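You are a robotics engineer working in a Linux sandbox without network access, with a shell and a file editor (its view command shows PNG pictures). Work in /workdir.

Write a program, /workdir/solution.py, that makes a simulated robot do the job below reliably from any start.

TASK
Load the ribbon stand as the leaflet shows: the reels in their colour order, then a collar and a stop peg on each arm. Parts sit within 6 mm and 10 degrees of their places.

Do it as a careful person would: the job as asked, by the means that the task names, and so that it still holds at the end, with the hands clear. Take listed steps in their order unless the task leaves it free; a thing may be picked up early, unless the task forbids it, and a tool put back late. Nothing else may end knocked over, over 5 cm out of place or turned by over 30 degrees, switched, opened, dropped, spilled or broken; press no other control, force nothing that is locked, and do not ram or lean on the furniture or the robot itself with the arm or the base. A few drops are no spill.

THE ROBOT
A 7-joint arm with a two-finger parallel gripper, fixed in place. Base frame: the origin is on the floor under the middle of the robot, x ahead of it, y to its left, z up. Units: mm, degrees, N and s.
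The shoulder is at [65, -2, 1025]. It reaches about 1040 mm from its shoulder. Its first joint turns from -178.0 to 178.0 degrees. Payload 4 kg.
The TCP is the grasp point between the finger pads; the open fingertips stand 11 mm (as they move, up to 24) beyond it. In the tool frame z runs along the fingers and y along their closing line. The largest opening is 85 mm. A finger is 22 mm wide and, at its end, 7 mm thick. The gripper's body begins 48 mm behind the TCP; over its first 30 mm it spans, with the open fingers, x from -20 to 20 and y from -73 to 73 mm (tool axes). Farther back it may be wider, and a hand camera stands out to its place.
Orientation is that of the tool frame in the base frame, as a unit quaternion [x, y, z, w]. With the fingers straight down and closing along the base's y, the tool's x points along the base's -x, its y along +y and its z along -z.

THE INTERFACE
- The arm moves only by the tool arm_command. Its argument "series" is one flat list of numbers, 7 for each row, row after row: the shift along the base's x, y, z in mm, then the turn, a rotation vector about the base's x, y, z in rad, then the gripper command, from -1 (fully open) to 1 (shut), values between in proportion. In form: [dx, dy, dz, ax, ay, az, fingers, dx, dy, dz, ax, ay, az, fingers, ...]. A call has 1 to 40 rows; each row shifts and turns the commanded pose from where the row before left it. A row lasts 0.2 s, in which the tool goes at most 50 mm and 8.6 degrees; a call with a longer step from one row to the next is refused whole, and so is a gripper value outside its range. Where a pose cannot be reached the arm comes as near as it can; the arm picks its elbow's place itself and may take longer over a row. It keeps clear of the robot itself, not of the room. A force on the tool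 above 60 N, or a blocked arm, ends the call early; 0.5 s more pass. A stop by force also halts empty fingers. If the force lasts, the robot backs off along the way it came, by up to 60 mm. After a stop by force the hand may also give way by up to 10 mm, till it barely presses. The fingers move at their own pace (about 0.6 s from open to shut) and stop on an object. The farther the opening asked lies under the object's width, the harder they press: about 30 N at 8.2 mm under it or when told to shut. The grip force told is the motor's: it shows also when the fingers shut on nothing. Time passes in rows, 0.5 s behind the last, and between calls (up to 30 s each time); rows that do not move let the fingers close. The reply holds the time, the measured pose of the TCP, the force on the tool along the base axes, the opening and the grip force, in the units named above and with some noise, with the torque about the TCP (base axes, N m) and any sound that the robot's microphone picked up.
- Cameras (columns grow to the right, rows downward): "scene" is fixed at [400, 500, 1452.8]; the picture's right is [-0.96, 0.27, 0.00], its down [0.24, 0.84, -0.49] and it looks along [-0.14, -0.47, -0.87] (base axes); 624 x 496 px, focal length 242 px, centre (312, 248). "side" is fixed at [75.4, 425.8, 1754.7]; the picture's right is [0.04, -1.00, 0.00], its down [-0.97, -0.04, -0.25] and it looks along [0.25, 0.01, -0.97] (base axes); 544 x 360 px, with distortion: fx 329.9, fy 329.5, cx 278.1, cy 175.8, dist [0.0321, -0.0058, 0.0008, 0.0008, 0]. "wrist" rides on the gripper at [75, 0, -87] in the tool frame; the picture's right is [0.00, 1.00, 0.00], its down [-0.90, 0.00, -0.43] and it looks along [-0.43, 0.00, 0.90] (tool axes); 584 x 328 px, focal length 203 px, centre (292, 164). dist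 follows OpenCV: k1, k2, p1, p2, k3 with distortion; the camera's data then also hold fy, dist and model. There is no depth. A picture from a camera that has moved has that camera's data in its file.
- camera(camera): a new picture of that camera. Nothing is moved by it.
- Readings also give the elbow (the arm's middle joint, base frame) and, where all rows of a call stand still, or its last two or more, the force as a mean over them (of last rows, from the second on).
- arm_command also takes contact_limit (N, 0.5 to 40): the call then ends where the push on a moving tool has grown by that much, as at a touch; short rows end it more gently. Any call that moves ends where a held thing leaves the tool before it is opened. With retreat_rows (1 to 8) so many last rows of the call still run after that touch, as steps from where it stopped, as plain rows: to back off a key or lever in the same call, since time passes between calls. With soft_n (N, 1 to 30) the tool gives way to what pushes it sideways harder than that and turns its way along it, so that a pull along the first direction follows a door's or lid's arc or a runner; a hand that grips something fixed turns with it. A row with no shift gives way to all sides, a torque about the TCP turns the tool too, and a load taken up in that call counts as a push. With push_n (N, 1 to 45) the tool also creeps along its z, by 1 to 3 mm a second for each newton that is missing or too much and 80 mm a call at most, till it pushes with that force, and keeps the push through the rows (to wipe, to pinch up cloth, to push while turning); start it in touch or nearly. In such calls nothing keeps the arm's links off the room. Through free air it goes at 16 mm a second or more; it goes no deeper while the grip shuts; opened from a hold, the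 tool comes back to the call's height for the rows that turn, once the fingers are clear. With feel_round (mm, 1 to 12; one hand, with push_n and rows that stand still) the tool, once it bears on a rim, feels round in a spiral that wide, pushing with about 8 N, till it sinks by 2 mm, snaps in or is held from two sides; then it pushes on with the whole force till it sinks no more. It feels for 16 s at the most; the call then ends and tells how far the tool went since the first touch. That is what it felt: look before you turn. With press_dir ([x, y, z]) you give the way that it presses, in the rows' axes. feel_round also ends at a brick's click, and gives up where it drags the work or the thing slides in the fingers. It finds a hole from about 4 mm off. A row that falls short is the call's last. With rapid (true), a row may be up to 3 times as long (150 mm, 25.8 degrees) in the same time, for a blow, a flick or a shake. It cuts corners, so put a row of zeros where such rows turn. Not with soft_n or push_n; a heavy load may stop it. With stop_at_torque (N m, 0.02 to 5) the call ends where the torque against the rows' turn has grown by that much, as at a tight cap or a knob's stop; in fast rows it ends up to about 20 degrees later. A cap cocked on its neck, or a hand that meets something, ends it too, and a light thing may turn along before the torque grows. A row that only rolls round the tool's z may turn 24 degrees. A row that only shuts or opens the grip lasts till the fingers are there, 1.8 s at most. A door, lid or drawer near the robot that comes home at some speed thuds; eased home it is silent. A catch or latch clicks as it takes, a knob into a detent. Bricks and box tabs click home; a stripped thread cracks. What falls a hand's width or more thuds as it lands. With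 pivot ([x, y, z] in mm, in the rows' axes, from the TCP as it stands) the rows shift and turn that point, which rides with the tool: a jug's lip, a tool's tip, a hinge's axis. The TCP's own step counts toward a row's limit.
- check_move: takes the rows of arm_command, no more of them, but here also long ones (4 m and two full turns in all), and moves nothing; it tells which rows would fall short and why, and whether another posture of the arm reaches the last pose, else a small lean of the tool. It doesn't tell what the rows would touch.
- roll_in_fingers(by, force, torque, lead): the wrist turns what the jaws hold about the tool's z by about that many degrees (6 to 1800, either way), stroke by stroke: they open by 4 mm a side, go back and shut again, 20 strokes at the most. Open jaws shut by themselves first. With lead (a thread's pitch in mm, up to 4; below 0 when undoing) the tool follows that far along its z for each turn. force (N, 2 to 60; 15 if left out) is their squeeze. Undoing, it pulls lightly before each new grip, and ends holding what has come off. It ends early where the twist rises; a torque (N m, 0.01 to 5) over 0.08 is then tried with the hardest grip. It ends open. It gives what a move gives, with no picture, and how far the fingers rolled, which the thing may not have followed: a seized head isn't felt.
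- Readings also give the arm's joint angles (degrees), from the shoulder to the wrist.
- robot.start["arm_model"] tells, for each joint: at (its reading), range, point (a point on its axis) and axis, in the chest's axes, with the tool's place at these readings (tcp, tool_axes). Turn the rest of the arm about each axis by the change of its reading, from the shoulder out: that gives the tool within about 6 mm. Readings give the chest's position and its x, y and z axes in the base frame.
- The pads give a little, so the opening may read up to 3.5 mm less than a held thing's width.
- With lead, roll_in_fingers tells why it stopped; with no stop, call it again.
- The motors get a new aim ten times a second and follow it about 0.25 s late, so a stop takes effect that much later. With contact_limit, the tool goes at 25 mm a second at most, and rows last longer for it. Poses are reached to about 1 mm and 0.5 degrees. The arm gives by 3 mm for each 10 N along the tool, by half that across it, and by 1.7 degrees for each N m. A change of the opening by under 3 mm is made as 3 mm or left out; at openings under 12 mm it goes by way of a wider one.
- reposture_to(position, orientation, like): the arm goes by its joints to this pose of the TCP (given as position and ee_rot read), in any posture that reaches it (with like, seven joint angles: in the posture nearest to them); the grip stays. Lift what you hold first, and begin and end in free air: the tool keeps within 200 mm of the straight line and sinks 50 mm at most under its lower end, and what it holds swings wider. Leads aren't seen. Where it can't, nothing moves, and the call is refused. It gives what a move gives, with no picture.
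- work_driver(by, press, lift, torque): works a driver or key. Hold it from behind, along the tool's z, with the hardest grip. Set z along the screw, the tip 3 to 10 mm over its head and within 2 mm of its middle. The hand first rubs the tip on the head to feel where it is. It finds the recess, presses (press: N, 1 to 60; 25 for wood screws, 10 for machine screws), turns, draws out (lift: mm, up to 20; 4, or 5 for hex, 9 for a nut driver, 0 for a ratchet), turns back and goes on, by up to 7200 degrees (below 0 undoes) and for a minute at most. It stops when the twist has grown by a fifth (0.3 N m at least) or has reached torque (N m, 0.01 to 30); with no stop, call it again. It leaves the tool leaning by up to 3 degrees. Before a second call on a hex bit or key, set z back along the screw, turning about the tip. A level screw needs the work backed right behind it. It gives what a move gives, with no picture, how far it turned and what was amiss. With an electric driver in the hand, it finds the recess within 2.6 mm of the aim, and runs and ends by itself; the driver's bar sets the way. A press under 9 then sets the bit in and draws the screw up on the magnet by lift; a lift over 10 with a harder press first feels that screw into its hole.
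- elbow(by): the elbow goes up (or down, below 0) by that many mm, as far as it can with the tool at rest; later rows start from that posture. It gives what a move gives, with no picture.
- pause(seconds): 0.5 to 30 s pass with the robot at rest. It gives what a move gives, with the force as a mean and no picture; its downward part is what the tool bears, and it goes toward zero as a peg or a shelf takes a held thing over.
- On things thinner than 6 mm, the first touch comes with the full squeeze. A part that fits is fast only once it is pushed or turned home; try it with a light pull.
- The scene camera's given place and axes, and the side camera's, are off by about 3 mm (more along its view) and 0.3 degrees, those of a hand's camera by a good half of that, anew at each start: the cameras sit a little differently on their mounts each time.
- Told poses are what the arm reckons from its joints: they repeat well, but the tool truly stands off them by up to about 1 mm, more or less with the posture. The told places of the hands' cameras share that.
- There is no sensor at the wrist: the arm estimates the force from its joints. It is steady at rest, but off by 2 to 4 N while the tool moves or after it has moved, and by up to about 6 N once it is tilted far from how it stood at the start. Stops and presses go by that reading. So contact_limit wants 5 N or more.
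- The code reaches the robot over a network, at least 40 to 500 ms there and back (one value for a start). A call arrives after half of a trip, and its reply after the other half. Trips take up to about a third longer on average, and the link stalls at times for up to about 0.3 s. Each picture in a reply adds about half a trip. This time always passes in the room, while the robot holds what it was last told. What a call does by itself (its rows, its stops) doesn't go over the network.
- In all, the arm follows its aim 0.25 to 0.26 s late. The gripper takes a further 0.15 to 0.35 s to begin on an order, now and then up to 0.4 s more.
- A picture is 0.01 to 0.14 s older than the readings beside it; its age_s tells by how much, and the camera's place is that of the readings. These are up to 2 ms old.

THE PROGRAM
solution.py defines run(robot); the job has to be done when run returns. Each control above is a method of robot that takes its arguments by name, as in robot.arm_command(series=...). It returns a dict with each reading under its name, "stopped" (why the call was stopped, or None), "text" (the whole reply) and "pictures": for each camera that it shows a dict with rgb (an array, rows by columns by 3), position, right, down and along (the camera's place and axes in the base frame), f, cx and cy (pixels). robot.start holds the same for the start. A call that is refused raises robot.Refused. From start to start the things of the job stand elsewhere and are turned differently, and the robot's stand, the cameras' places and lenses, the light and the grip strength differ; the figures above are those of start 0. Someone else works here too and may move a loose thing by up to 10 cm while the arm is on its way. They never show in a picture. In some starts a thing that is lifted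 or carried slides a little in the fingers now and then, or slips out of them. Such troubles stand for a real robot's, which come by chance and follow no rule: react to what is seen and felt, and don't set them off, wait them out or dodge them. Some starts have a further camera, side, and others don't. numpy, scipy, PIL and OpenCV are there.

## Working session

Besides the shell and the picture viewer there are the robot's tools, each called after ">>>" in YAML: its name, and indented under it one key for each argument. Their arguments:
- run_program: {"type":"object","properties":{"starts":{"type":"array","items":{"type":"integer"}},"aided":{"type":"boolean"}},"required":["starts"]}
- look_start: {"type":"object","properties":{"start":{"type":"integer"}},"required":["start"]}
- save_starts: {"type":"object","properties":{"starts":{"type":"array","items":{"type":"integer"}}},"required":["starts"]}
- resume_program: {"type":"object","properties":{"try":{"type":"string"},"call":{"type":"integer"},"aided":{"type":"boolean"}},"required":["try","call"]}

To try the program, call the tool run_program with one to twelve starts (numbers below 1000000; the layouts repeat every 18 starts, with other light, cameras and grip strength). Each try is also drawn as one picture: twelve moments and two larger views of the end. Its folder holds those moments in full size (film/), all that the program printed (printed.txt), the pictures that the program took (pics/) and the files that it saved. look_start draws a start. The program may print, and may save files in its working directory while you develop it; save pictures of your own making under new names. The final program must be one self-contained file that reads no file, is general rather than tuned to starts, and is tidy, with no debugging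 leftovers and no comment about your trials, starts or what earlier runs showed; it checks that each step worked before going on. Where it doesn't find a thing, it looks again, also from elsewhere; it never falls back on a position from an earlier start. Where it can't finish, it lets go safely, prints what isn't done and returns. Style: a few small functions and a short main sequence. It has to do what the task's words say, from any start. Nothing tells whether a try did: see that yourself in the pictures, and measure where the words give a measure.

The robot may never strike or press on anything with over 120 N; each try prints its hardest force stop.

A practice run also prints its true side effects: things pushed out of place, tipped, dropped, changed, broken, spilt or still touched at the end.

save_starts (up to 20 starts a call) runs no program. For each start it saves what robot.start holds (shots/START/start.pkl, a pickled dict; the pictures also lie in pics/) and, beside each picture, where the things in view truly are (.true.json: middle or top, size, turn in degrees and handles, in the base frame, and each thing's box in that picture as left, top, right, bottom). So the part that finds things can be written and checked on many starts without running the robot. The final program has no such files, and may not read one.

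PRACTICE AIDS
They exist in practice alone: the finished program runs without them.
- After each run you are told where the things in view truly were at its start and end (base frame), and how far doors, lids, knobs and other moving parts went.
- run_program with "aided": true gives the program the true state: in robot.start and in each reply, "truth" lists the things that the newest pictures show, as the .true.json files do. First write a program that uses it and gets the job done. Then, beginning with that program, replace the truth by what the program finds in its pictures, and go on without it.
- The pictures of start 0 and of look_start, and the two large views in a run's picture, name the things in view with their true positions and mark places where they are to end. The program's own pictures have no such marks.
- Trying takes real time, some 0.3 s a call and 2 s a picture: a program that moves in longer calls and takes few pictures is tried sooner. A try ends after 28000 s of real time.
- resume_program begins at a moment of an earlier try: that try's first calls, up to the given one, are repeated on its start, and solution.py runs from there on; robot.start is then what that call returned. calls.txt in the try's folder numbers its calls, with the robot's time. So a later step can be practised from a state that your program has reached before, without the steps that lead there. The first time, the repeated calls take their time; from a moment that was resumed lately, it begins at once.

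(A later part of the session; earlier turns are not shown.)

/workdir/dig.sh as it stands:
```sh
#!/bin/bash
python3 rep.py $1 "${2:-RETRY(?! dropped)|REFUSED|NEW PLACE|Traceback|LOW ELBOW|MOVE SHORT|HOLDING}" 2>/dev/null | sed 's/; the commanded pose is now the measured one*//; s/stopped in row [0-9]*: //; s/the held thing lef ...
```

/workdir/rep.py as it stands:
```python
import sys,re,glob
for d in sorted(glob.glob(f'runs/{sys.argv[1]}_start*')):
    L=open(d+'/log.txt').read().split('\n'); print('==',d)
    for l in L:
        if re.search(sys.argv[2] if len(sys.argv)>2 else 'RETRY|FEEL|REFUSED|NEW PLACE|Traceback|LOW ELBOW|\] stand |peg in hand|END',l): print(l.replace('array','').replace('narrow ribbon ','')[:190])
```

>>> run_program:
  starts: [1001,1005,1007,1014]
  aided: true

```text
start 1001: the program crashed; ended at 181 s after 126 calls; force stops 0; side effects: none; picture: runs/050_start1001/film.png
truly, at the start (base frame, mm): narrow ribbon reel middle [297.0, 358.0, 763.0], turned 130.0 degrees; narrow ribbon reel middle [513.0, 141.0, 763.0], turned 130.0 degrees; narrow ribbon reel middle [338.0, 317.0, 763.0], turned 130.0 degrees; narrow ribbon reel middle [554.0, 100.0, 763.0], turned 130.0 degrees; narrow ribbon reel middle [256.0, 399.0, 763.0], turned 130.0 degrees; narrow ribbon reel middle [472.0, 182.0, 763.0], turned 130.0 degrees; wooden collar middle [215.0, 440.0, 754.0], turned -49.0 degrees; stop peg middle [488.0, 47.0, 737.0], turned -99.0 degrees; wooden collar middle [595.0, 59.0, 754.0], turned -49.0 degrees; stop peg middle [417.0, 341.0, 737.0], turned 22.0 degrees
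truly, at the end (base frame, mm): narrow ribbon reel middle [297.0, 358.0, 763.0], turned 130.0 degrees; narrow ribbon reel middle [513.0, 141.0, 763.0], turned 130.0 degrees; narrow ribbon reel middle [338.0, 317.0, 763.0], turned 130.0 degrees; narrow ribbon reel middle [554.0, 100.0, 763.0], turned 130.0 degrees; narrow ribbon reel middle [256.0, 399.0, 763.0], turned 130.0 degrees; narrow ribbon reel middle [472.0, 182.0, 763.0], turned 130.0 degrees; wooden collar middle [215.0, 440.0, 754.0], turned -49.0 degrees; stop peg middle [488.0, 47.0, 737.0], turned -99.0 degrees; wooden collar middle [595.0, 59.0, 754.0], turned -49.0 degrees; stop peg middle [417.0, 341.0, 737.0], turned 22.0 degrees; leaflet middle [655.0, 559.0, 863.0], turned -40.0 degrees; stick-on rosette middle [851.0, 9.0, 740.0], turned -45.0 degrees; waxed holder block middle [723.0, -83.0, 746.0], turned 43.0 degrees
truly, parts that move: light switch rocker turns from -7 (shut) to 7 (open) degrees: 7 at the start, 7 to 7 on the way, 7 at the end
Stopped: the stand is not found
Not done: blue on the right arm
Not done: red on the left arm
Not done: pink on the right arm
Not done: yellow on the left arm
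Not done: purple on the right arm
Not done: green on the left arm
Not done: collar on the right arm
Not done: collar on the left arm
Not done: peg on the right arm
Not done: peg on the left arm
Traceback (most recent call last):
  File "solution.py", line 1132, in run
    for t in _S['truth'] or []: _log('   ', t['name'], _S['stand'].local(np.array(t['centre'])), t['tilt'])
                                                       ^^^^^^^^^^^^^^^^^
AttributeError: 'NoneType' object has no attribute 'local'

start 1005: the program ran to its end; ended at 1065 s after 547 calls; force stops 0; side effects: none; picture: runs/050_start1005/film.png
truly, at the start (base frame, mm): narrow ribbon reel middle [297.0, 499.0, 763.0], turned 130.0 degrees; narrow ribbon reel middle [513.0, 283.0, 763.0], turned 130.0 degrees; narrow ribbon reel middle [338.0, 458.0, 763.0], turned 130.0 degrees; narrow ribbon reel middle [554.0, 242.0, 763.0], turned 130.0 degrees; narrow ribbon reel middle [256.0, 540.0, 763.0], turned 130.0 degrees; narrow ribbon reel middle [472.0, 324.0, 763.0], turned 130.0 degrees; wooden collar middle [215.0, 581.0, 754.0], turned -49.0 degrees; stop peg middle [367.0, 535.0, 737.0], turned -49.0 degrees; wooden collar middle [595.0, 201.0, 754.0], turned -49.0 degrees; stop peg middle [240.0, 652.0, 737.0], turned 71.0 degrees
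truly, at the end (base frame, mm): narrow ribbon reel middle [502.0, 527.0, 838.0], turned 45.0 degrees; narrow ribbon reel middle [484.0, 546.0, 838.0], turned -135.0 degrees; narrow ribbon reel middle [465.0, 564.0, 838.0], turned 45.0 degrees; narrow ribbon reel middle [542.0, 488.0, 838.0], turned 45.0 degrees; narrow ribbon reel middle [560.0, 469.0, 838.0], turned 45.0 degrees; narrow ribbon reel middle [578.0, 451.0, 838.0], turned 45.0 degrees; wooden collar middle [593.0, 437.0, 838.0], turned 45.0 degrees; stop peg middle [605.0, 424.0, 844.0], turned 169.0 degrees; wooden collar middle [451.0, 578.0, 838.0], turned 45.0 degrees; stop peg middle [439.0, 591.0, 844.0], turned 33.0 degrees
truly, parts that move: light switch rocker turns from -7 (shut) to 7 (open) degrees: 7 at the start, 7 to 7 on the way, 7 at the end

start 1007: the program ran to its end; ended at 731 s after 405 calls; force stops 0; side effects: none; picture: runs/050_start1007/film.png
truly, at the start (base frame, mm): narrow ribbon reel middle [262.0, 464.0, 763.0], turned 130.0 degrees; narrow ribbon reel middle [478.0, 247.0, 763.0], turned 130.0 degrees; narrow ribbon reel middle [303.0, 423.0, 763.0], turned 130.0 degrees; narrow ribbon reel middle [519.0, 206.0, 763.0], turned 130.0 degrees; narrow ribbon reel middle [221.0, 505.0, 763.0], turned 130.0 degrees; narrow ribbon reel middle [437.0, 288.0, 763.0], turned 130.0 degrees; wooden collar middle [180.0, 546.0, 754.0], turned -49.0 degrees; stop peg middle [404.0, 393.0, 737.0], turned 33.0 degrees; wooden collar middle [560.0, 165.0, 754.0], turned -49.0 degrees; stop peg middle [420.0, 229.0, 737.0], turned -45.0 degrees
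truly, at the end (base frame, mm): narrow ribbon reel middle [467.0, 492.0, 838.0], turned 45.0 degrees; narrow ribbon reel middle [448.0, 511.0, 838.0], turned 45.0 degrees; narrow ribbon reel middle [430.0, 529.0, 838.0], turned 45.0 degrees; narrow ribbon reel middle [506.0, 453.0, 838.0], turned 45.0 degrees; narrow ribbon reel middle [525.0, 434.0, 838.0], turned 45.0 degrees; narrow ribbon reel middle [543.0, 416.0, 838.0], turned 45.0 degrees; wooden collar middle [416.0, 543.0, 838.0], turned 45.0 degrees; stop peg middle [403.0, 556.0, 844.0], turned 92.0 degrees; wooden collar middle [557.0, 402.0, 838.0], turned 45.0 degrees; stop peg middle [570.0, 389.0, 844.0], turned 167.0 degrees

start 1014: the program ran to its end; ended at 1180 s after 598 calls; force stops 0; side effects: none; picture: runs/050_start1014/film.png
truly, at the start (base frame, mm): narrow ribbon reel middle [191.0, 393.0, 763.0], turned 130.0 degrees; narrow ribbon reel middle [407.0, 177.0, 763.0], turned 130.0 degrees; narrow ribbon reel middle [232.0, 352.0, 763.0], turned 130.0 degrees; narrow ribbon reel middle [448.0, 136.0, 763.0], turned 130.0 degrees; narrow ribbon reel middle [150.0, 434.0, 763.0], turned 130.0 degrees; narrow ribbon reel middle [366.0, 218.0, 763.0], turned 130.0 degrees; wooden collar middle [109.0, 475.0, 754.0], turned -49.0 degrees; stop peg middle [355.0, 290.0, 737.0], turned -32.0 degrees; wooden collar middle [489.0, 95.0, 754.0], turned -49.0 degrees; stop peg middle [304.0, 461.0, 737.0], turned 134.0 degrees
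truly, at the end (base frame, mm): narrow ribbon reel middle [396.0, 421.0, 838.0], turned 45.0 degrees; narrow ribbon reel middle [378.0, 440.0, 838.0], turned 45.0 degrees; narrow ribbon reel middle [359.0, 458.0, 838.0], turned 45.0 degrees; narrow ribbon reel middle [436.0, 382.0, 838.0], turned 45.0 degrees; narrow ribbon reel middle [454.0, 363.0, 838.0], turned -135.0 degrees; narrow ribbon reel middle [472.0, 345.0, 838.0], turned -135.0 degrees; wooden collar middle [345.0, 472.0, 838.0], turned 45.0 degrees; stop peg middle [499.0, 319.0, 844.0], turned -146.0 degrees; wooden collar middle [487.0, 331.0, 838.0], turned -135.0 degrees; stop peg middle [332.0, 485.0, 844.0], turned -34.0 degrees
truly, parts that move: light switch rocker turns from -7 (shut) to 7 (open) degrees: 7 at the start, 7 to 7 on the way, 7 at the end
```

```bash
cd /workdir && ./dig.sh 050 'RETRY(?! the peg needs)|REFUSED|Traceback|GAIN' 110 | head -50
```

```text
== runs/050_start1001
[3 9s] GAIN 1.54
== runs/050_start1005
[3 9s] GAIN 1.54
[157 282s] RETRY SLIP at [158.2 -3.1 116.2] w 48.4
[166 296s] RETRY no yellow in sight at [-169.9 -231.3 359.6] w 84.8
[187 339s] RETRY SLIP at [195.6 -35.1 124.3] w 0.0
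[449 852s] RETRY the fingers missed the peg at [257.4 -100.8 49.9] w 0.0
== runs/050_start1007
[3 6s] GAIN 1.55
== runs/050_start1014
[3 7s] GAIN 1.52
[379 709s] RETRY the fingers missed the peg at [124.3 -25.6 24.8] w 0.0
[442 833s] RETRY the peg is not home at [124.1 -6.6 198.3] w 0.0
[458 870s] REFUSED reposture_to it found no way there; nothing moved
[460 872s] REFUSED reposture_to it found no way there; nothing moved
[460 872s] RETRY it found no way there; nothing moved at [125.2 -112.8 293.9] w 50.5
[473 900s] RETRY out of reach at [125.7 -18.9 181.9] w 50.5
[497 952s] RETRY the fingers missed the peg at [-78. -6.3 27.9] w 0.0
```

```bash
cd /workdir && ls && wc -l dev/*.py && cat build.sh && tail -n 40 runs/050_start1001/log.txt | cut -c1-200
```

```text
an.py
build.sh
cal0.npy
dev
dev_014
dev_019
dev_022
dev_024
dev_029
dev_030
dev_045
dig.sh
e1.py
e2.py
e3.py
e4.py
e5.py
ed.py
expo.py
final_030.py
final_045.py
geo.py
hl.py
ih.py
inject.sh
lib0.py
loose.pkl
mc.py
mm.py
mont.py
pics
probe.py
rep.py
retries.py
runs
seg.sh
shots
show.py
show2.py
show3.py
solution.py
solution_v1.py
start0
survey.py
t1.py
t10.py
t11.py
t12.py
t13.py
t14.py
t15.py
t16.py
t17.py
t18.py
t19.py
t2.py
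t20.py
t21.py
t22.py
t23.py
t24.py
t25.py
t26.py
t27.py
t28.py
t29.py
t3.py
t30.py
t31.py
t32.py
t33.py
t34.py
t35.py
t36.py
t37.py
t38.py
t39.py
t4.py
t40.py
t41.py
t42.py
t43.py
t44.py
t45.py
t46.py
t47.py
t48.py
t49.py
t5.py
t50.py
t51.py
t52.py
t53.py
t54.py
t55.py
t56.py
t57.py
t6.py
t7.py
t8.py
t9.py
tl.py
v
zg.py
zone.py
  176 dev/base.py
  121 dev/dbg.py
   28 dev/fault.py
   24 dev/fault_old.py
    7 dev/gain.py
  508 dev/job.py
  187 dev/parts.py
  140 dev/vis.py
 1191 total
#!/bin/bash
cd /workdir; cat dev/base.py dev/vis.py dev/parts.py dev/job.py > solution.py
[ "$1" = clean ] || cat dev/dbg.py >> solution.py
[ "$1" = fault ] && cat dev/fault.py >> solution.py
python3 -c "import solution"
[69 104s]   adjust 0 [[436.58, 445.68, 853.44], [603.63, 278.97, 853.44]] rms 0.00
[72 107s]    picture
[72 107s]   adjust 0 [[436.58, 445.68, 853.44], [603.63, 278.97, 853.44]] rms 0.00
[75 110s]    picture
[75 110s]   adjust 0 [[436.58, 445.68, 853.44], [603.63, 278.97, 853.44]] rms 0.00
[78 114s]    picture
[78 114s]   adjust 0 [[436.58, 445.68, 853.44], [603.63, 278.97, 853.44]] rms 0.00
[81 118s]    picture
[81 118s]   adjust 0 [[436.58, 445.68, 853.44], [603.63, 278.97, 853.44]] rms 0.00
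[84 121s]    picture
[84 121s]   adjust 1 [[438.19, 444.12, 852.13], [607.37, 279.57, 852.13]] rms 0.00
[87 127s]    picture
[87 127s] rod [520.8 366.5 838.5]
[90 130s]    picture
[90 130s] rod [521.3 364.9 842.6]
[93 137s]    picture
[93 137s]   adjust 0 [[437.93, 448.42, 849.38], [604.61, 281.35, 849.38]] rms 0.00
[96 140s]    picture
[96 140s]   adjust 0 [[437.93, 448.42, 849.38], [604.61, 281.35, 849.38]] rms 0.00
[99 143s]    picture
[99 143s]   adjust 0 [[437.93, 448.42, 849.38], [604.61, 281.35, 849.38]] rms 0.00
[102 148s]    picture
[102 148s]   adjust 0 [[437.93, 448.42, 849.38], [604.61, 281.35, 849.38]] rms 0.00
[105 150s]    picture
[105 150s]   adjust 0 [[437.93, 448.42, 849.38], [604.61, 281.35, 849.38]] rms 0.00
[108 154s]    picture
[108 154s]   adjust 0 [[437.93, 448.42, 849.38], [604.61, 281.35, 849.38]] rms 0.00
[111 163s]    picture
[111 163s]   adjust 0 [[437.93, 448.42, 849.38], [604.61, 281.35, 849.38]] rms 0.00
[114 166s]    picture
[114 166s]   adjust 0 [[437.93, 448.42, 849.38], [604.61, 281.35, 849.38]] rms 0.00
[117 170s]    picture
[117 170s]   adjust 0 [[437.93, 448.42, 849.38], [604.61, 281.35, 849.38]] rms 0.00
[120 174s]    picture
[120 174s]   adjust 0 [[437.93, 448.42, 849.38], [604.61, 281.35, 849.38]] rms 0.00
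[123 177s]    picture
[123 177s]   adjust 0 [[437.93, 448.42, 849.38], [604.61, 281.35, 849.38]] rms 0.00
[126 181s]    picture
[126 181s]   adjust 1 [[438.16, 448.2, 849.47], [606.33, 282.62, 849.47]] rms 0.00
[126 181s] END cpu 2
```

```bash
cd /workdir && cat dev/base.py dev/vis.py
```

```text
"""Loads the ribbon stand: three reels, a collar and a stop peg on each arm. Lengths are in mm, angles in degrees.

The wrist camera finds the stand and every part. Each step is checked, and begun again from a new look if it failed.
"""
from contextlib import suppress
from itertools import chain, combinations, product

import cv2
import numpy as np
from scipy.ndimage import map_coordinates
from scipy.optimize import least_squares
from scipy.spatial.transform import Rotation

# ---- The arm ----

UP = np.array([0.0, 0.0, 1.0])
LENS = np.array([75.0, 0.0, -87.0])     # the wrist camera's place and axes in the tool frame
LENS_AXES = Rotation.from_euler("zy", [90, -25.5], degrees=True)
OPEN = 85.2


def unit(v):
    return v / np.linalg.norm(v, axis=-1, keepdims=True)


def level(heading):
    return np.array([np.cos(np.radians(heading)), np.sin(np.radians(heading)), 0.0])


def bearing(v):
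    return np.degrees(np.arctan2(v[1], v[0]))


def wrap(angle):
    return (angle + 180) % 360 - 180


def attitude(heading, pitch=0.0, roll=0.0):
    """Fingers down and the camera facing `heading`; `pitch` tips the fingers that way, `roll` to its left."""
    return Rotation.from_euler("ZXY", [heading, roll, 180 - pitch], degrees=True)


def turn_between(one, other):
    return np.degrees((one * other.inv()).magnitude())


class Retry(Exception):
    """A step did not work; it is begun again from a new look."""


class Arm:
    def __init__(self, robot):
        self.robot, self.state, self.opening = robot, robot.start, OPEN
        self.held = None        # the part in the fingers, in the tool's frame
        self.blocked = []       # poses that have failed in the present step, each with a penalty
        self.chest, self.model = np.array(robot.start["chest position"]), robot.start["arm_model"]
        self.shoulder = self.chest + np.multiply(self.model["point"][0], [1, 1, 0])

    @property
    def position(self):
        return np.array(self.state["position"], float)

    @property
    def rotation(self):
        return Rotation.from_quat(self.state["ee_rot"])

    def move(self, position, rotation=None, step=35.0, touch=None):
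        """Moves straight. With `touch` (N) it stops at a contact; any other stop is trouble."""
        shift = position - self.position
        turn = np.zeros(3) if rotation is None else (rotation * self.rotation.inv()).as_rotvec()
        count = int(max(np.linalg.norm(shift) / step, np.linalg.norm(turn) / 0.12)) + 1
        rows = [[*(shift / count), *(turn / count), 1 - 2 * self.opening / OPEN]] * count
        guard = {"contact_limit": touch} if touch else {}
        for i in range(0, count, 40):
            self.state = self.robot.arm_command(series=np.ravel(rows[i:i + 40]).tolist(), **guard)
            if self.state["stopped"] and touch:
                return
            if self.state["stopped"]:
                raise Retry(self.state["stopped"])

    def approach(self, position, rotation):
        """Moves slowly to a pose near other things, and gives up at a touch."""
        if np.linalg.norm(position - self.position) > 3 or turn_between(rotation, self.rotation) > 1:
            self.move(position, rotation, touch=15)
            if self.state["stopped"]:
                self.give_up(position, rotation, self.state["stopped"])

    def settle(self, position, rotation, within):
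        """Repeats a move till the hand stands that near its aim."""
        for _ in range(5):
            self.move(position, rotation)
            if np.linalg.norm(self.position - position) < within:
                return

    def rest(self):
        self.state = self.robot.pause(seconds=0.5)

    def grip(self, opening):
        self.opening = opening
        self.state = self.robot.arm_command(series=[0.0] * 6 + [1 - 2 * opening / OPEN])

    def back_off(self, distance):
        self.move(self.position - self.rotation.apply([0, 0, distance]), step=20)

    def look(self):
        return View(self.robot.camera(camera="wrist")["pictures"]["wrist"], self.position, self.rotation)

    def feel_round(self, way, width):
        """Presses lightly that way and spirals till what is held sinks in."""
        still = [0.0] * 6 + [1.0]
        self.state = self.robot.arm_command(series=still, push_n=8, feel_round=width, press_dir=way.tolist())

    def posture(self, position, rotation):
        """Joint angles for a pose with the elbow up and the wrist bent, or None if it is not well within reach."""
        wrist = position - rotation.apply([0, 0, 310]) - self.shoulder
        if not 280 < np.linalg.norm(wrist) < 722:
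            return None
        joints = list(zip(self.model["at"], np.array(self.model["axis"]), np.array(self.model["point"])))
        tool = np.vstack([self.model["tcp"], self.model["tcp"] + 300 * np.array(self.model["tool_axes"])])
        goal = position - self.chest + np.vstack([np.zeros(3), 300 * rotation.as_matrix().T])

        def miss(angles):
            points = tool
            for angle, (at, axis, point) in reversed(list(zip(np.insert(angles, 2, 0), joints))):
                points = (points - point) @ cv2.Rodrigues(np.radians(at - angle) * axis)[0] + point
            return (points - goal).ravel()

        roll = wrap(180 - bearing(wrist) + bearing(rotation.apply([-1, 0, 0])))
        found = least_squares(miss, [bearing(wrist), 30, 70, 0, 80, roll], max_nfev=30)
        angles = wrap(np.insert(found.x, 2, 0))
        low, high = np.transpose(self.model["range"])
        free = all(angles > low + 6) and all(angles < high - 6) and max(abs(angles[[0, 4]])) < 100 and angles[5] > 14
        return angles if free and found.cost < 1 else None

    def swing(self, position, rotation, detour=True):
        """Goes by the joints, so that the elbow stays up and the wrist turns the way that is free."""
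        like = self.posture(position, rotation)
        if like is None:
            self.give_up(position, rotation, "out of reach")
        roll = like[6] - self.state["joint angles"][6]
        if abs(roll) > 160:
            self.move(self.position, self.rotation * Rotation.from_euler("z", -roll / 2, degrees=True))
        try:
            self.state = self.robot.reposture_to(position=position.tolist(), orientation=rotation.as_quat().tolist(),
                                                 like=like.tolist())
        except self.robot.Refused as refusal:
            if not detour:
                self.give_up(position, rotation, refusal)
            azimuth = bearing((self.position + position) / 2 - self.shoulder)
            upright = attitude(azimuth + 180 + (like[6] + self.state["joint angles"][6]) / 2)
            self.swing(self.shoulder + 450 * level(azimuth), upright, False)
            self.swing(position, rotation, False)
        if self.state["stopped"]:
            raise Retry(self.state["stopped"])

    def glide(self, position, rotation, step, clear):
        """Goes straight, rolling the way that is free, if all that way is in reach and `clear`. Tells if it did."""
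        like, origin, start = self.posture(position, rotation), self.position, self.rotation
        if like is None:
            return False
        roll = UP * np.radians(self.state["joint angles"][6] - like[6])
        rest = (rotation * (start * Rotation.from_rotvec(roll)).inv()).as_rotvec()
        stages = int(abs(roll[2]) + np.linalg.norm(rest)) + 1
        way = [(origin + share * (position - origin),
                Rotation.from_rotvec(share * rest) * start * Rotation.from_rotvec(share * roll))
               for share in np.linspace(0, 1, 8 * stages + 1)[1:]]
        if not all(clear(*pose) and self.posture(*pose) is not None for pose in way):
            return False
        for pose in way[7::8]:
            self.move(*pose, step)
        return turn_between(self.rotation, rotation) < 5

    def give_up(self, position, rotation, reason, penalty=20):
        """Marks a pose as one to avoid, and has the step begun again."""
        self.blocked.append((position, rotation, penalty))
        raise Retry(reason)


# ---- Finding the stand ----

# Ranges of hue and saturation; each further one widens those before it. The rod is as pale as a collar.
COLOURS = {
    "red": [(348, 372, 0.5, 1)],
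    "purple": [(262, 305, 0.3, 1)],
    "blue": [(205, 235, 0.35, 1)],
    "green": [(105, 165, 0.3, 1)],
    "pink": [(312, 348, 0.3, 0.75), (312, 348, 0.15, 0.75), (302, 348, 0.08, 0.35)],
    "yellow": [(39, 64, 0.7, 1), (46, 64, 0.45, 1), (50, 66, 0.2, 1)],
    "collar": [(39, 66, 0.17, 0.45), (37, 66, 0.12, 0.5), (35, 66, 0.12, 0.55), (32, 66, 0.12, 0.45)],
    "brown": [(12, 35, 0.35, 1)],
}
ROD_END, HOLE_AT = 136.0, 118.0         # from the post's middle
ROD_HEIGHT, HOLE_RISE = 110.0, 6.8      # the rod's axis over the table, and a hole's rim over that axis
LEFT, RIGHT = 1, -1


def balanced(rgb, white):
    """The picture without its colour cast, and with overexposed pale wood given its warm colour back."""
    (red, green, blue), clipped = cv2.split(rgb / white), rgb > 250
    green = np.maximum(green, clipped[..., 1] * np.minimum(1.25 * blue, 1.4 * green - 0.4 * blue))
    red = np.maximum(red, clipped[..., 0] * (1.17 * green - 0.17 * blue))
    return cv2.merge([red, green, blue])


class View:
    """One picture of the wrist camera, with the hand's pose at that moment."""
    white = None                # colour of the grey table
    mount = np.zeros(6)         # how the camera sits off its nominal place: mm and degrees

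    def __init__(self, picture, position, rotation):
        self.picture, self.position, self.rotation = picture, position, rotation
        rgb = picture["rgb"].astype(np.float32)
        if View.white is None:
            light = rgb[rgb.sum(2) > np.percentile(rgb.sum(2), 60)]
            View.white = np.median(light / light[:, 1:2], axis=0)
        self.rgb = balanced(rgb, View.white)
        self.hsv = cv2.split(cv2.cvtColor(cv2.GaussianBlur(self.rgb, (0, 0), 0.7), cv2.COLOR_RGB2HSV))
        self.bright = np.percentile(self.hsv[2], 70)
        self.middle = np.array([picture["cx"], picture["cy"]])
        self.rings = []         # the loose rings, where they have been looked for
        self.place()

    def place(self):
        """Sets the camera's pose from the hand's, with the present estimate of the mount."""
        self.eye = self.position + self.rotation.apply(LENS + View.mount[:3])
        self.axes = (self.rotation * LENS_AXES * Rotation.from_rotvec(View.mount[3:], degrees=True)).as_matrix()
        return self

    def project(self, points):
        seen = (points - self.eye) @ self.axes
        return self.middle + self.picture["f"] * seen[..., :2] / np.maximum(seen[..., 2:], 1)

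    def onto(self, pixels, height):
        """Where the pixels' rays meet a level plane."""
        rays = np.insert(pixels - self.middle, 2, self.picture["f"], axis=-1) @ self.axes.T
        return self.eye + rays * (height - self.eye[2]) / np.minimum(rays[..., 2:], -1)

    def sample(self, image, points):
        """The image's values where these points of the room appear; NaN outside it."""
        pixels = np.atleast_2d(self.project(points).astype(np.float32) - 0.5)
        return map_coordinates(image, [pixels[..., 1], pixels[..., 0]], order=1, cval=np.nan)

    def colours(self, pixels):
        return cv2.remap(self.rgb, np.float32(pixels - 0.5), None, cv2.INTER_CUBIC, borderMode=cv2.BORDER_REPLICATE)

    def edges(self, pixels, ways):
        """How far along each way the strongest edge near each pixel lies."""
        steps = np.arange(-4, 4.1, 0.25)
        colours = self.colours(pixels[:, None] + steps[:, None] * ways[:, None])
        change = np.linalg.norm(colours[:, 4:] - colours[:, :-4], axis=2)
        weights = (change + 0.1) ** 4 * np.exp(-steps[2:-2] ** 2 / 4)
        return (pixels * ways).sum(1) + weights @ steps[2:-2] / weights.sum(1)

    def masks(self, colour):
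        hue, saturation, value = self.hsv
        ranges = [((hue - a) % 360 < b - a) & (saturation > c) & (saturation <= d) for a, b, c, d in COLOURS[colour]]
        return np.uint8(np.logical_or.accumulate(ranges) & (saturation * value > 17))

    def outlines(self, colour):
        """For each width of the colour's range, the outlines of its patches."""
        found = [cv2.findContours(cv2.medianBlur(mask, 3), cv2.RETR_EXTERNAL, cv2.CHAIN_APPROX_NONE)[0]
                 for mask in self.masks(colour)]
        return [[outline[:, 0] + 0.5 for outline in outlines if len(outline) >= 10] for outlines in found]


def spot_rod(view):
    """The rod's two ends, from two pale bars in line with a brown post between them."""
    drop = 400.0
    outlines = chain(*view.outlines("collar")[:2])
    bars = [np.float32(view.onto(outline, view.eye[2] - drop)[:, :2]) for outline in outlines if len(outline) > 40]
    best, ends = 0, None
    for one, other in combinations(bars, 2):
        middle, (length, width), angle = cv2.minAreaRect(np.vstack([one, other]))
        if width > length:
            length, width, angle = width, length, angle + 90
        areas = np.array([cv2.contourArea(one), cv2.contourArea(other)])
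        if not 9 * width < length < 30 * width or areas.min() < 0.17 * length * width or length < best:
            continue
        line = np.append(middle, view.eye[2] - drop) + np.outer(np.linspace(-0.5, 0.5, 41), level(angle)) * length
        if np.nansum(view.sample(np.float32(view.masks("brown")[0]), line[17:24])) > 2:
            best, ends = length, view.eye + (line[[0, -1]] - view.eye) * 2 * ROD_END / length
    return ends


def spot_hole(view, near, slack):
    """The pixel of the dark peg hole, with pale wood round it, within `slack` mm of where it is expected."""
    x, y = np.mgrid[-20:20:0.4, -20:20:0.4]
    points = near + np.dstack([x, y, 0 * x])
    patch = view.sample(view.rgb[..., 0], points)
    rise = unit(view.eye - near)[2]
    if np.isnan(patch).any() or rise < 0.5:
        return None
    spots = cv2.GaussianBlur(patch, (0, 0), 4) - cv2.morphologyEx(patch, cv2.MORPH_CLOSE, np.ones((31, 31)))
    i = np.where(np.hypot(x, y) < slack, spots, np.inf).argmin()
    around = np.hypot(x - x.flat[i], y - y.flat[i])
    dark, wood = patch[around < 2].min(), np.percentile(patch[around < 9], 85)
    weight = np.clip(((wood + dark) / 2 - patch) / (wood - dark), 0, 0.3) * (around < 5.5)
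    pale = view.sample(np.float32(view.masks("collar")[-1]), points[abs(around - 6.5) < 0.5]).mean()
    if dark > 0.6 * wood or pale < 0.5 or not 20 < 0.16 * (weight > 0).sum() < 70:
        return None
    return view.project((points * weight[..., None]).sum((0, 1)) / weight.sum())


def adjust(holes, sightings):
    """Fits both holes and the camera's seat on its mount to all sightings of the holes."""
    def errors(x):
        View.mount, holes = x[:6], x[6:].reshape(2, 3)
        seen = [(view.place().project(holes[i]) - pixel) / 0.25 for view, i, pixel in sightings]
        shape = [np.linalg.norm(holes[0] - holes[1]) - 2 * HOLE_AT, holes[0, 2] - holes[1, 2]]
        priors = [x[:3] / [1.5, 1.2, 2.5], x[3:6] / 0.2, np.array(shape) / 0.4, (holes.ravel() - start) / 20]
        return np.concatenate(seen + priors)

    start = holes.ravel()
    found = least_squares(errors, np.r_[View.mount, start], loss="soft_l1", x_scale="jac")
    View.mount = found.x[:6]
    return found.x[6:].reshape(2, 3)
```

```bash
cd /workdir && cat dev/parts.py && cat dev/gain.py && tail -n 30 solution.py
```

```text
# ---- Finding the parts ----

RINGS = ("red", "yellow", "green", "blue", "pink", "purple", "collar")
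# Each part is round about its axis: (radius, place along the axis) of its rims.
SHAPES = {"collar": [(18.5, -7), (20, -5.5), (20, 5.5), (18.5, 7)],
          "peg": [(5, -11), (7, -8), (7, 8), (5, 11), (3, 35), (2, 37)]}
REEL_SHAPE, BORE = [(28.6, -13), (29, -12.6), (29, 12.6), (28.6, 13)], 9.4
WAYS = np.array([level(a)[:2] for a in np.arange(0, 360, 10)])
DISC = np.array([(x, y, 0) for x, y in product(np.linspace(-1, 1, 31), repeat=2) if np.hypot(x, y) <= 1])


class Stand:
    """The stand's frame: to the left along the rod, ahead (away from the robot), above the table."""

    def __init__(self, holes):
        self.holes = {LEFT: holes[0], RIGHT: holes[1]}
        self.left = unit((holes[0] - holes[1]) * [1, 1, 0])
        self.ahead = np.cross(self.left, UP)
        self.foot = holes.mean(0) - UP * (ROD_HEIGHT + HOLE_RISE)
        self.table = self.foot[2]

    def at(self, left, ahead, height):
        return self.foot + left * self.left + ahead * self.ahead + height * UP

    def local(self, points):
        return (points - self.foot) @ np.array([self.left, self.ahead, UP]).T


class Part:
    """A reel (named by its colour), collar or peg. A peg's axis runs from its head's centre to its tip."""

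    def __init__(self, kind, centre, axis, misfit=0.0):
        self.kind, self.centre, self.axis, self.misfit = kind, centre, axis, misfit
        self.shape = np.array(SHAPES.get(kind, REEL_SHAPE), float)
        self.radius, self.half = self.shape[:, 0].max(), -self.shape[0, 1]

    @property
    def pitch(self):
        """For a held part, the hand's pitch that lays its axis level."""
        return wrap(2 * bearing([self.axis[0], -self.axis[2]])) / 2

    def gripped(self, position, rotation):
        """The part in the frame of a hand that has shut on it, by its round side or by its faces."""
        centre, axis = rotation.inv().apply([self.centre - position, self.axis])
        return Part(self.kind, centre * [1, 0, 1], unit(axis * ([0, 1, 0] if abs(axis[1]) > 0.8 else [1, 0, 1])))

    def fits(self, width):
        """For a held part, whether the fingers' opening agrees with it."""
        spans = [self.half] if self.axis[1] else self.shape[:, 0]
        return width > 2.5 and any(-3.5 < width - 2 * span < 2 + span / 7 for span in spans)

    def placed(self, position, rotation):
        """A held part as it lies when the hand has that pose."""
        return Part(self.kind, position + rotation.apply(self.centre), rotation.apply(self.axis))

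    def distance(self, points):
        along = (points - self.centre) @ self.axis
        across = np.linalg.norm(np.cross(points - self.centre, self.axis), axis=1)
        return np.hypot(np.maximum(abs(along) - self.half, 0), np.maximum(across - self.radius, 0))

    def rims(self):
        across = unit(np.cross(self.axis, [0.5, 0.5, 0.7]))
        circle = WAYS @ np.array([across, np.cross(self.axis, across)])
        return np.vstack([self.centre + along * self.axis + radius * circle for radius, along in self.shape])


def extremes(view, ring):
    """The pixels that bound the ring's silhouette in each of the WAYS."""
    pixels = view.project(ring.rims())
    return pixels[(pixels @ WAYS.T).argmax(0)]


def fit(view, ring, reach):
    """Slides and turns the ring on the table till its silhouette reaches that far in each of the WAYS."""
    def moved(x):
        return Part(ring.kind, ring.centre + [x[0], x[1], 0], Rotation.from_rotvec(UP * x[2] / 30).apply(ring.axis))

    found = least_squares(lambda x: np.r_[(extremes(view, moved(x)) * WAYS).sum(1) - reach, x / 200], np.ones(3),
                          loss="soft_l1", f_scale=0.5, diff_step=1e-3, ftol=1e-3, max_nfev=25)
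    ring = moved(found.x)
    ring.misfit = np.abs(found.fun).mean()
    return ring


def find_face(view, ring):
    """Searches, coarse to fine, for the pose in the hand at which the held ring shows its colour and sharp rims."""
    circle = np.insert(WAYS, 0, 0, axis=1)
    face = ring.shape[0, 0]
    rims = [(face, ring.half, circle), (BORE, ring.half, circle), (face, -ring.half, circle[circle[:, 2] < -0.7])]
    points = np.vstack([radius * ways + [along, 0, 0] for radius, along, ways in rims])
    outward = np.vstack([ways for _, _, ways in rims])
    band = np.vstack([radius * circle[::3] + [ring.half, 0, 0] for radius in (BORE + 3, face - 3)])
    mask = np.float32(view.masks(ring.kind)[-1])
    sight = unit(-LENS)
    slides = np.array([2 * sight, np.cross(sight, [0, 1, 0]), [0, 1, 0]])

    def score(centres, pitch, reach):
        turn = view.rotation * Rotation.from_euler("y", pitch, degrees=True)
        middles = view.position + view.rotation.apply(centres)[:, None]
        inner, outer = (view.project(middles + turn.apply(points + d * outward)) for d in (-reach, reach))
        sharp = np.sqrt(np.linalg.norm(view.colours(inner) - view.colours(outer), axis=2)).mean(1)
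        coloured = np.nan_to_num(view.sample(mask, middles + turn.apply(band))).mean(1)
        unusual = 1 + np.linalg.norm(centres - [-3, 0, 7], axis=1) / 200
        return sharp * (0.2 + np.minimum(coloured, 0.85)) / unusual

    centres, pitch = np.array(list(product(np.arange(-18, 18, 1.5), (-1, 1), np.arange(-33, 26, 1.5)))), ring.pitch
    for step, count in ((1.5, 6), (0.7, 3), (0.3, 3), (0.15, 3)):
        pitches = pitch + 3 * step * np.arange(-count, count + 1)
        scores = np.array([score(centres, a, max(step, 0.6)) for a in pitches])
        i, j = np.unravel_index(scores.argmax(), scores.shape)
        centre, pitch = centres[j], pitches[i]
        centres = centre + 0.46 * step * np.array(list(product(range(-3, 4), range(-3, 4), (-1, 0, 1)))) @ slides
    return Part(ring.kind, centre * [1, 0, 1], Rotation.from_euler("y", pitch, degrees=True).apply([1, 0, 0]))


def fit_outline(view, stand, model, outline):
    """The ring, on edge or lying flat, that fits a patch's outline best."""
    corners, middle = outline[(outline @ WAYS.T).argmax(0)], outline.mean(0)
    poses = [(level(a), model.radius + 2) for a in (0, 60, 120)] + [(UP, model.half)]
    guesses = [Part(model.kind, view.onto(middle, stand.table + height), axis) for axis, height in poses]
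    ring = min((fit(view, guess, view.edges(corners, WAYS)) for guess in guesses), key=lambda ring: ring.misfit)
    ring = rough = fit(view, ring, (corners * WAYS).sum(1) + 0.5)
    for _ in range(3):
        ring = fit(view, ring, view.edges(extremes(view, ring), WAYS))
    ring.misfit = rough.misfit
    return ring


def spot_rings(view, stand, kind):
    """The reels or collars of that kind: patches of their colour, size and shape that stand out from the ground."""
    model, rings = Part(kind, UP, UP), []
    core = np.float32(view.masks(kind)[:2].max(0))
    for outline in chain(*view.outlines(kind)):
        rim = np.float32(view.onto(outline, stand.table + model.radius)[:, :2])
        if not 0.5 < cv2.contourArea(cv2.convexHull(rim)) / (4 * model.radius * model.half) < 5:
            continue
        ring = fit_outline(view, stand, model, outline)
        inside, outside = view.colours(extremes(view, ring) + np.array([-2 * WAYS, 2 * WAYS]))
        stands_out = np.median(np.linalg.norm(inside - outside, axis=1)) > 0.14 * view.bright
        coloured = np.mean(view.sample(core, 0.75 * ring.rims() + 0.25 * ring.centre) > 0.5) > 0.15
        if ring.misfit < 2 and stands_out and coloured:
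            rings.append(ring)
    return rings


def spot_pegs(view, stand):
    """The pegs: a dark grey spot of a head's size, with a narrow pale streak beside it unless it stands on its tip."""
    pixel = (view.eye[2] - stand.table) / view.picture["f"]
    value = cv2.GaussianBlur(view.hsv[2], (0, 0), 3.5 / pixel)
    table = np.percentile(value, 70)
    streak = cv2.GaussianBlur(view.rgb @ np.float32([0, 2, -1.2]), (0, 0), 1 / pixel) / table
    spots = np.argwhere((value == cv2.erode(value, np.ones((7, 7)))) & (value < 0.7 * table))[:, ::-1] + 0.5
    ways, pegs = np.c_[WAYS, np.zeros(len(WAYS))], []
    for head in view.onto(spots, stand.table + 7):
        dark, around = view.sample(value, head)[0], np.median(view.sample(value, head + 20 * ways))
        if not around > max(1.4 * dark, 0.6 * table):
            continue
        for _ in range(3):
            inside = view.sample(view.hsv[2], head + 15.5 * DISC) < 0.6 * dark + 0.4 * around
            head = head + np.average(15.5 * DISC, 0, inside + 1e-6)
        shafts = head + np.array([18, 24, 30])[:, None, None] * ways
        flanks = [view.sample(streak, shafts + side * np.cross(ways, UP)) for side in (-8, 8)]
        score = np.nan_to_num(view.sample(streak, shafts) - np.maximum(*flanks), nan=-1).mean(0)
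        tint = 2 * view.sample(view.hsv[1], head)[0]
        if score.max() > 0.09 and 0.24 < inside.mean() < 0.83:
            weights = np.maximum(score / score.max() - 0.5, 0) * (ways @ ways[score.argmax()] > 0.9)
            pegs.append(Part("peg", head, unit(weights @ ways), 0.15 / score.max() + tint))
        alone = view.sample(value, head + 24 * ways).min() > 1.8 * dark
        if score.max() < 0.25 and 0.15 < inside.mean() < 0.83 and alone:
            pegs.append(Part("peg", view.onto(view.project(head), stand.table + 37), -UP, 0.6 + tint))
    return pegs


def spot(view, stand, kind):
    """The loose parts of that kind in the picture, best first, without what is on the rod or on the leaflet."""
    rod = [stand.at(left, 0, ROD_HEIGHT + up) for left in np.arange(-ROD_END, ROD_END, 3) for up in (0, 15)]
    margin = 14 * view.picture["f"] / (view.eye[2] - stand.table)
    seen, parts = spot_pegs(view, stand) if kind == "peg" else spot_rings(view, stand, kind), []
    for part in sorted(seen, key=lambda p: p.misfit):
        left, ahead, _ = stand.local(part.centre)
        near = abs(left) < 430 and -330 < ahead < (170 if kind == "peg" else 330)
        off_rod = np.linalg.norm(view.project(rod) - view.project(part.centre), axis=1).min() > margin
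        if near and off_rod and all(np.linalg.norm(part.centre - other.centre) > part.radius for other in parts):
            parts.append(part)
    return parts
_init = View.__init__
def _gain(s, picture, *a):
    rgb = picture['rgb'].astype(np.float32)
    if 'gain' not in _S:
        _S['gain'] = TARGET / np.median(rgb[rgb.sum(2) > np.percentile(rgb.sum(2), 60)], 0).max(); _log('GAIN %.2f' % _S['gain'])
    _init(s, dict(picture, rgb=np.clip(rgb * _S['gain'], 0, 255).astype(np.uint8)), *a)
View.__init__ = _gain
    return v
Arm.look = _lk
_settle = Arm.settle
def _se(s, *a):
    _settle(s, *a)
    if s.held and s.held.kind == 'peg' and s.robot.start.get('truth'):
        s.look(); _log('    peg in hand', _tool(s, 'peg'), 'est', s.held.centre + 13 * s.held.axis, 'tcp', _S['stand'].local(s.position))
Arm.settle = _se
_grip = Arm.grip
def _gr(s, opening):
    if opening == 0 and s.opening == 26 and s.robot.start.get('truth'):
        s.look(); _log('    before shutting', _tool(s, 'peg'))
    _grip(s, opening)
Arm.grip = _gr
_run = run
def run(robot):
    t0 = _time.process_time()
    try: _run(_Robot(robot))
    except Exception: _log(_tb.format_exc()); print('CRASH', _tb.format_exc()[-300:])
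    _pickle.dump(_S.get('looks'), open('looks.pkl', 'wb'))
    _log('END cpu %.0f' % (_time.process_time() - t0))
    for t in _S['truth'] or []: _log('   ', t['name'], _S['stand'].local(np.array(t['centre'])), t['tilt'])
TARGET = 226
_init = View.__init__
def _gain(s, picture, *a):
    rgb = picture['rgb'].astype(np.float32)
    if 'gain' not in _S:
        _S['gain'] = TARGET / np.median(rgb[rgb.sum(2) > np.percentile(rgb.sum(2), 60)], 0).max(); _log('GAIN %.2f' % _S['gain'])
    _init(s, dict(picture, rgb=np.clip(rgb * _S['gain'], 0, 255).astype(np.uint8)), *a)
View.__init__ = _gain
```

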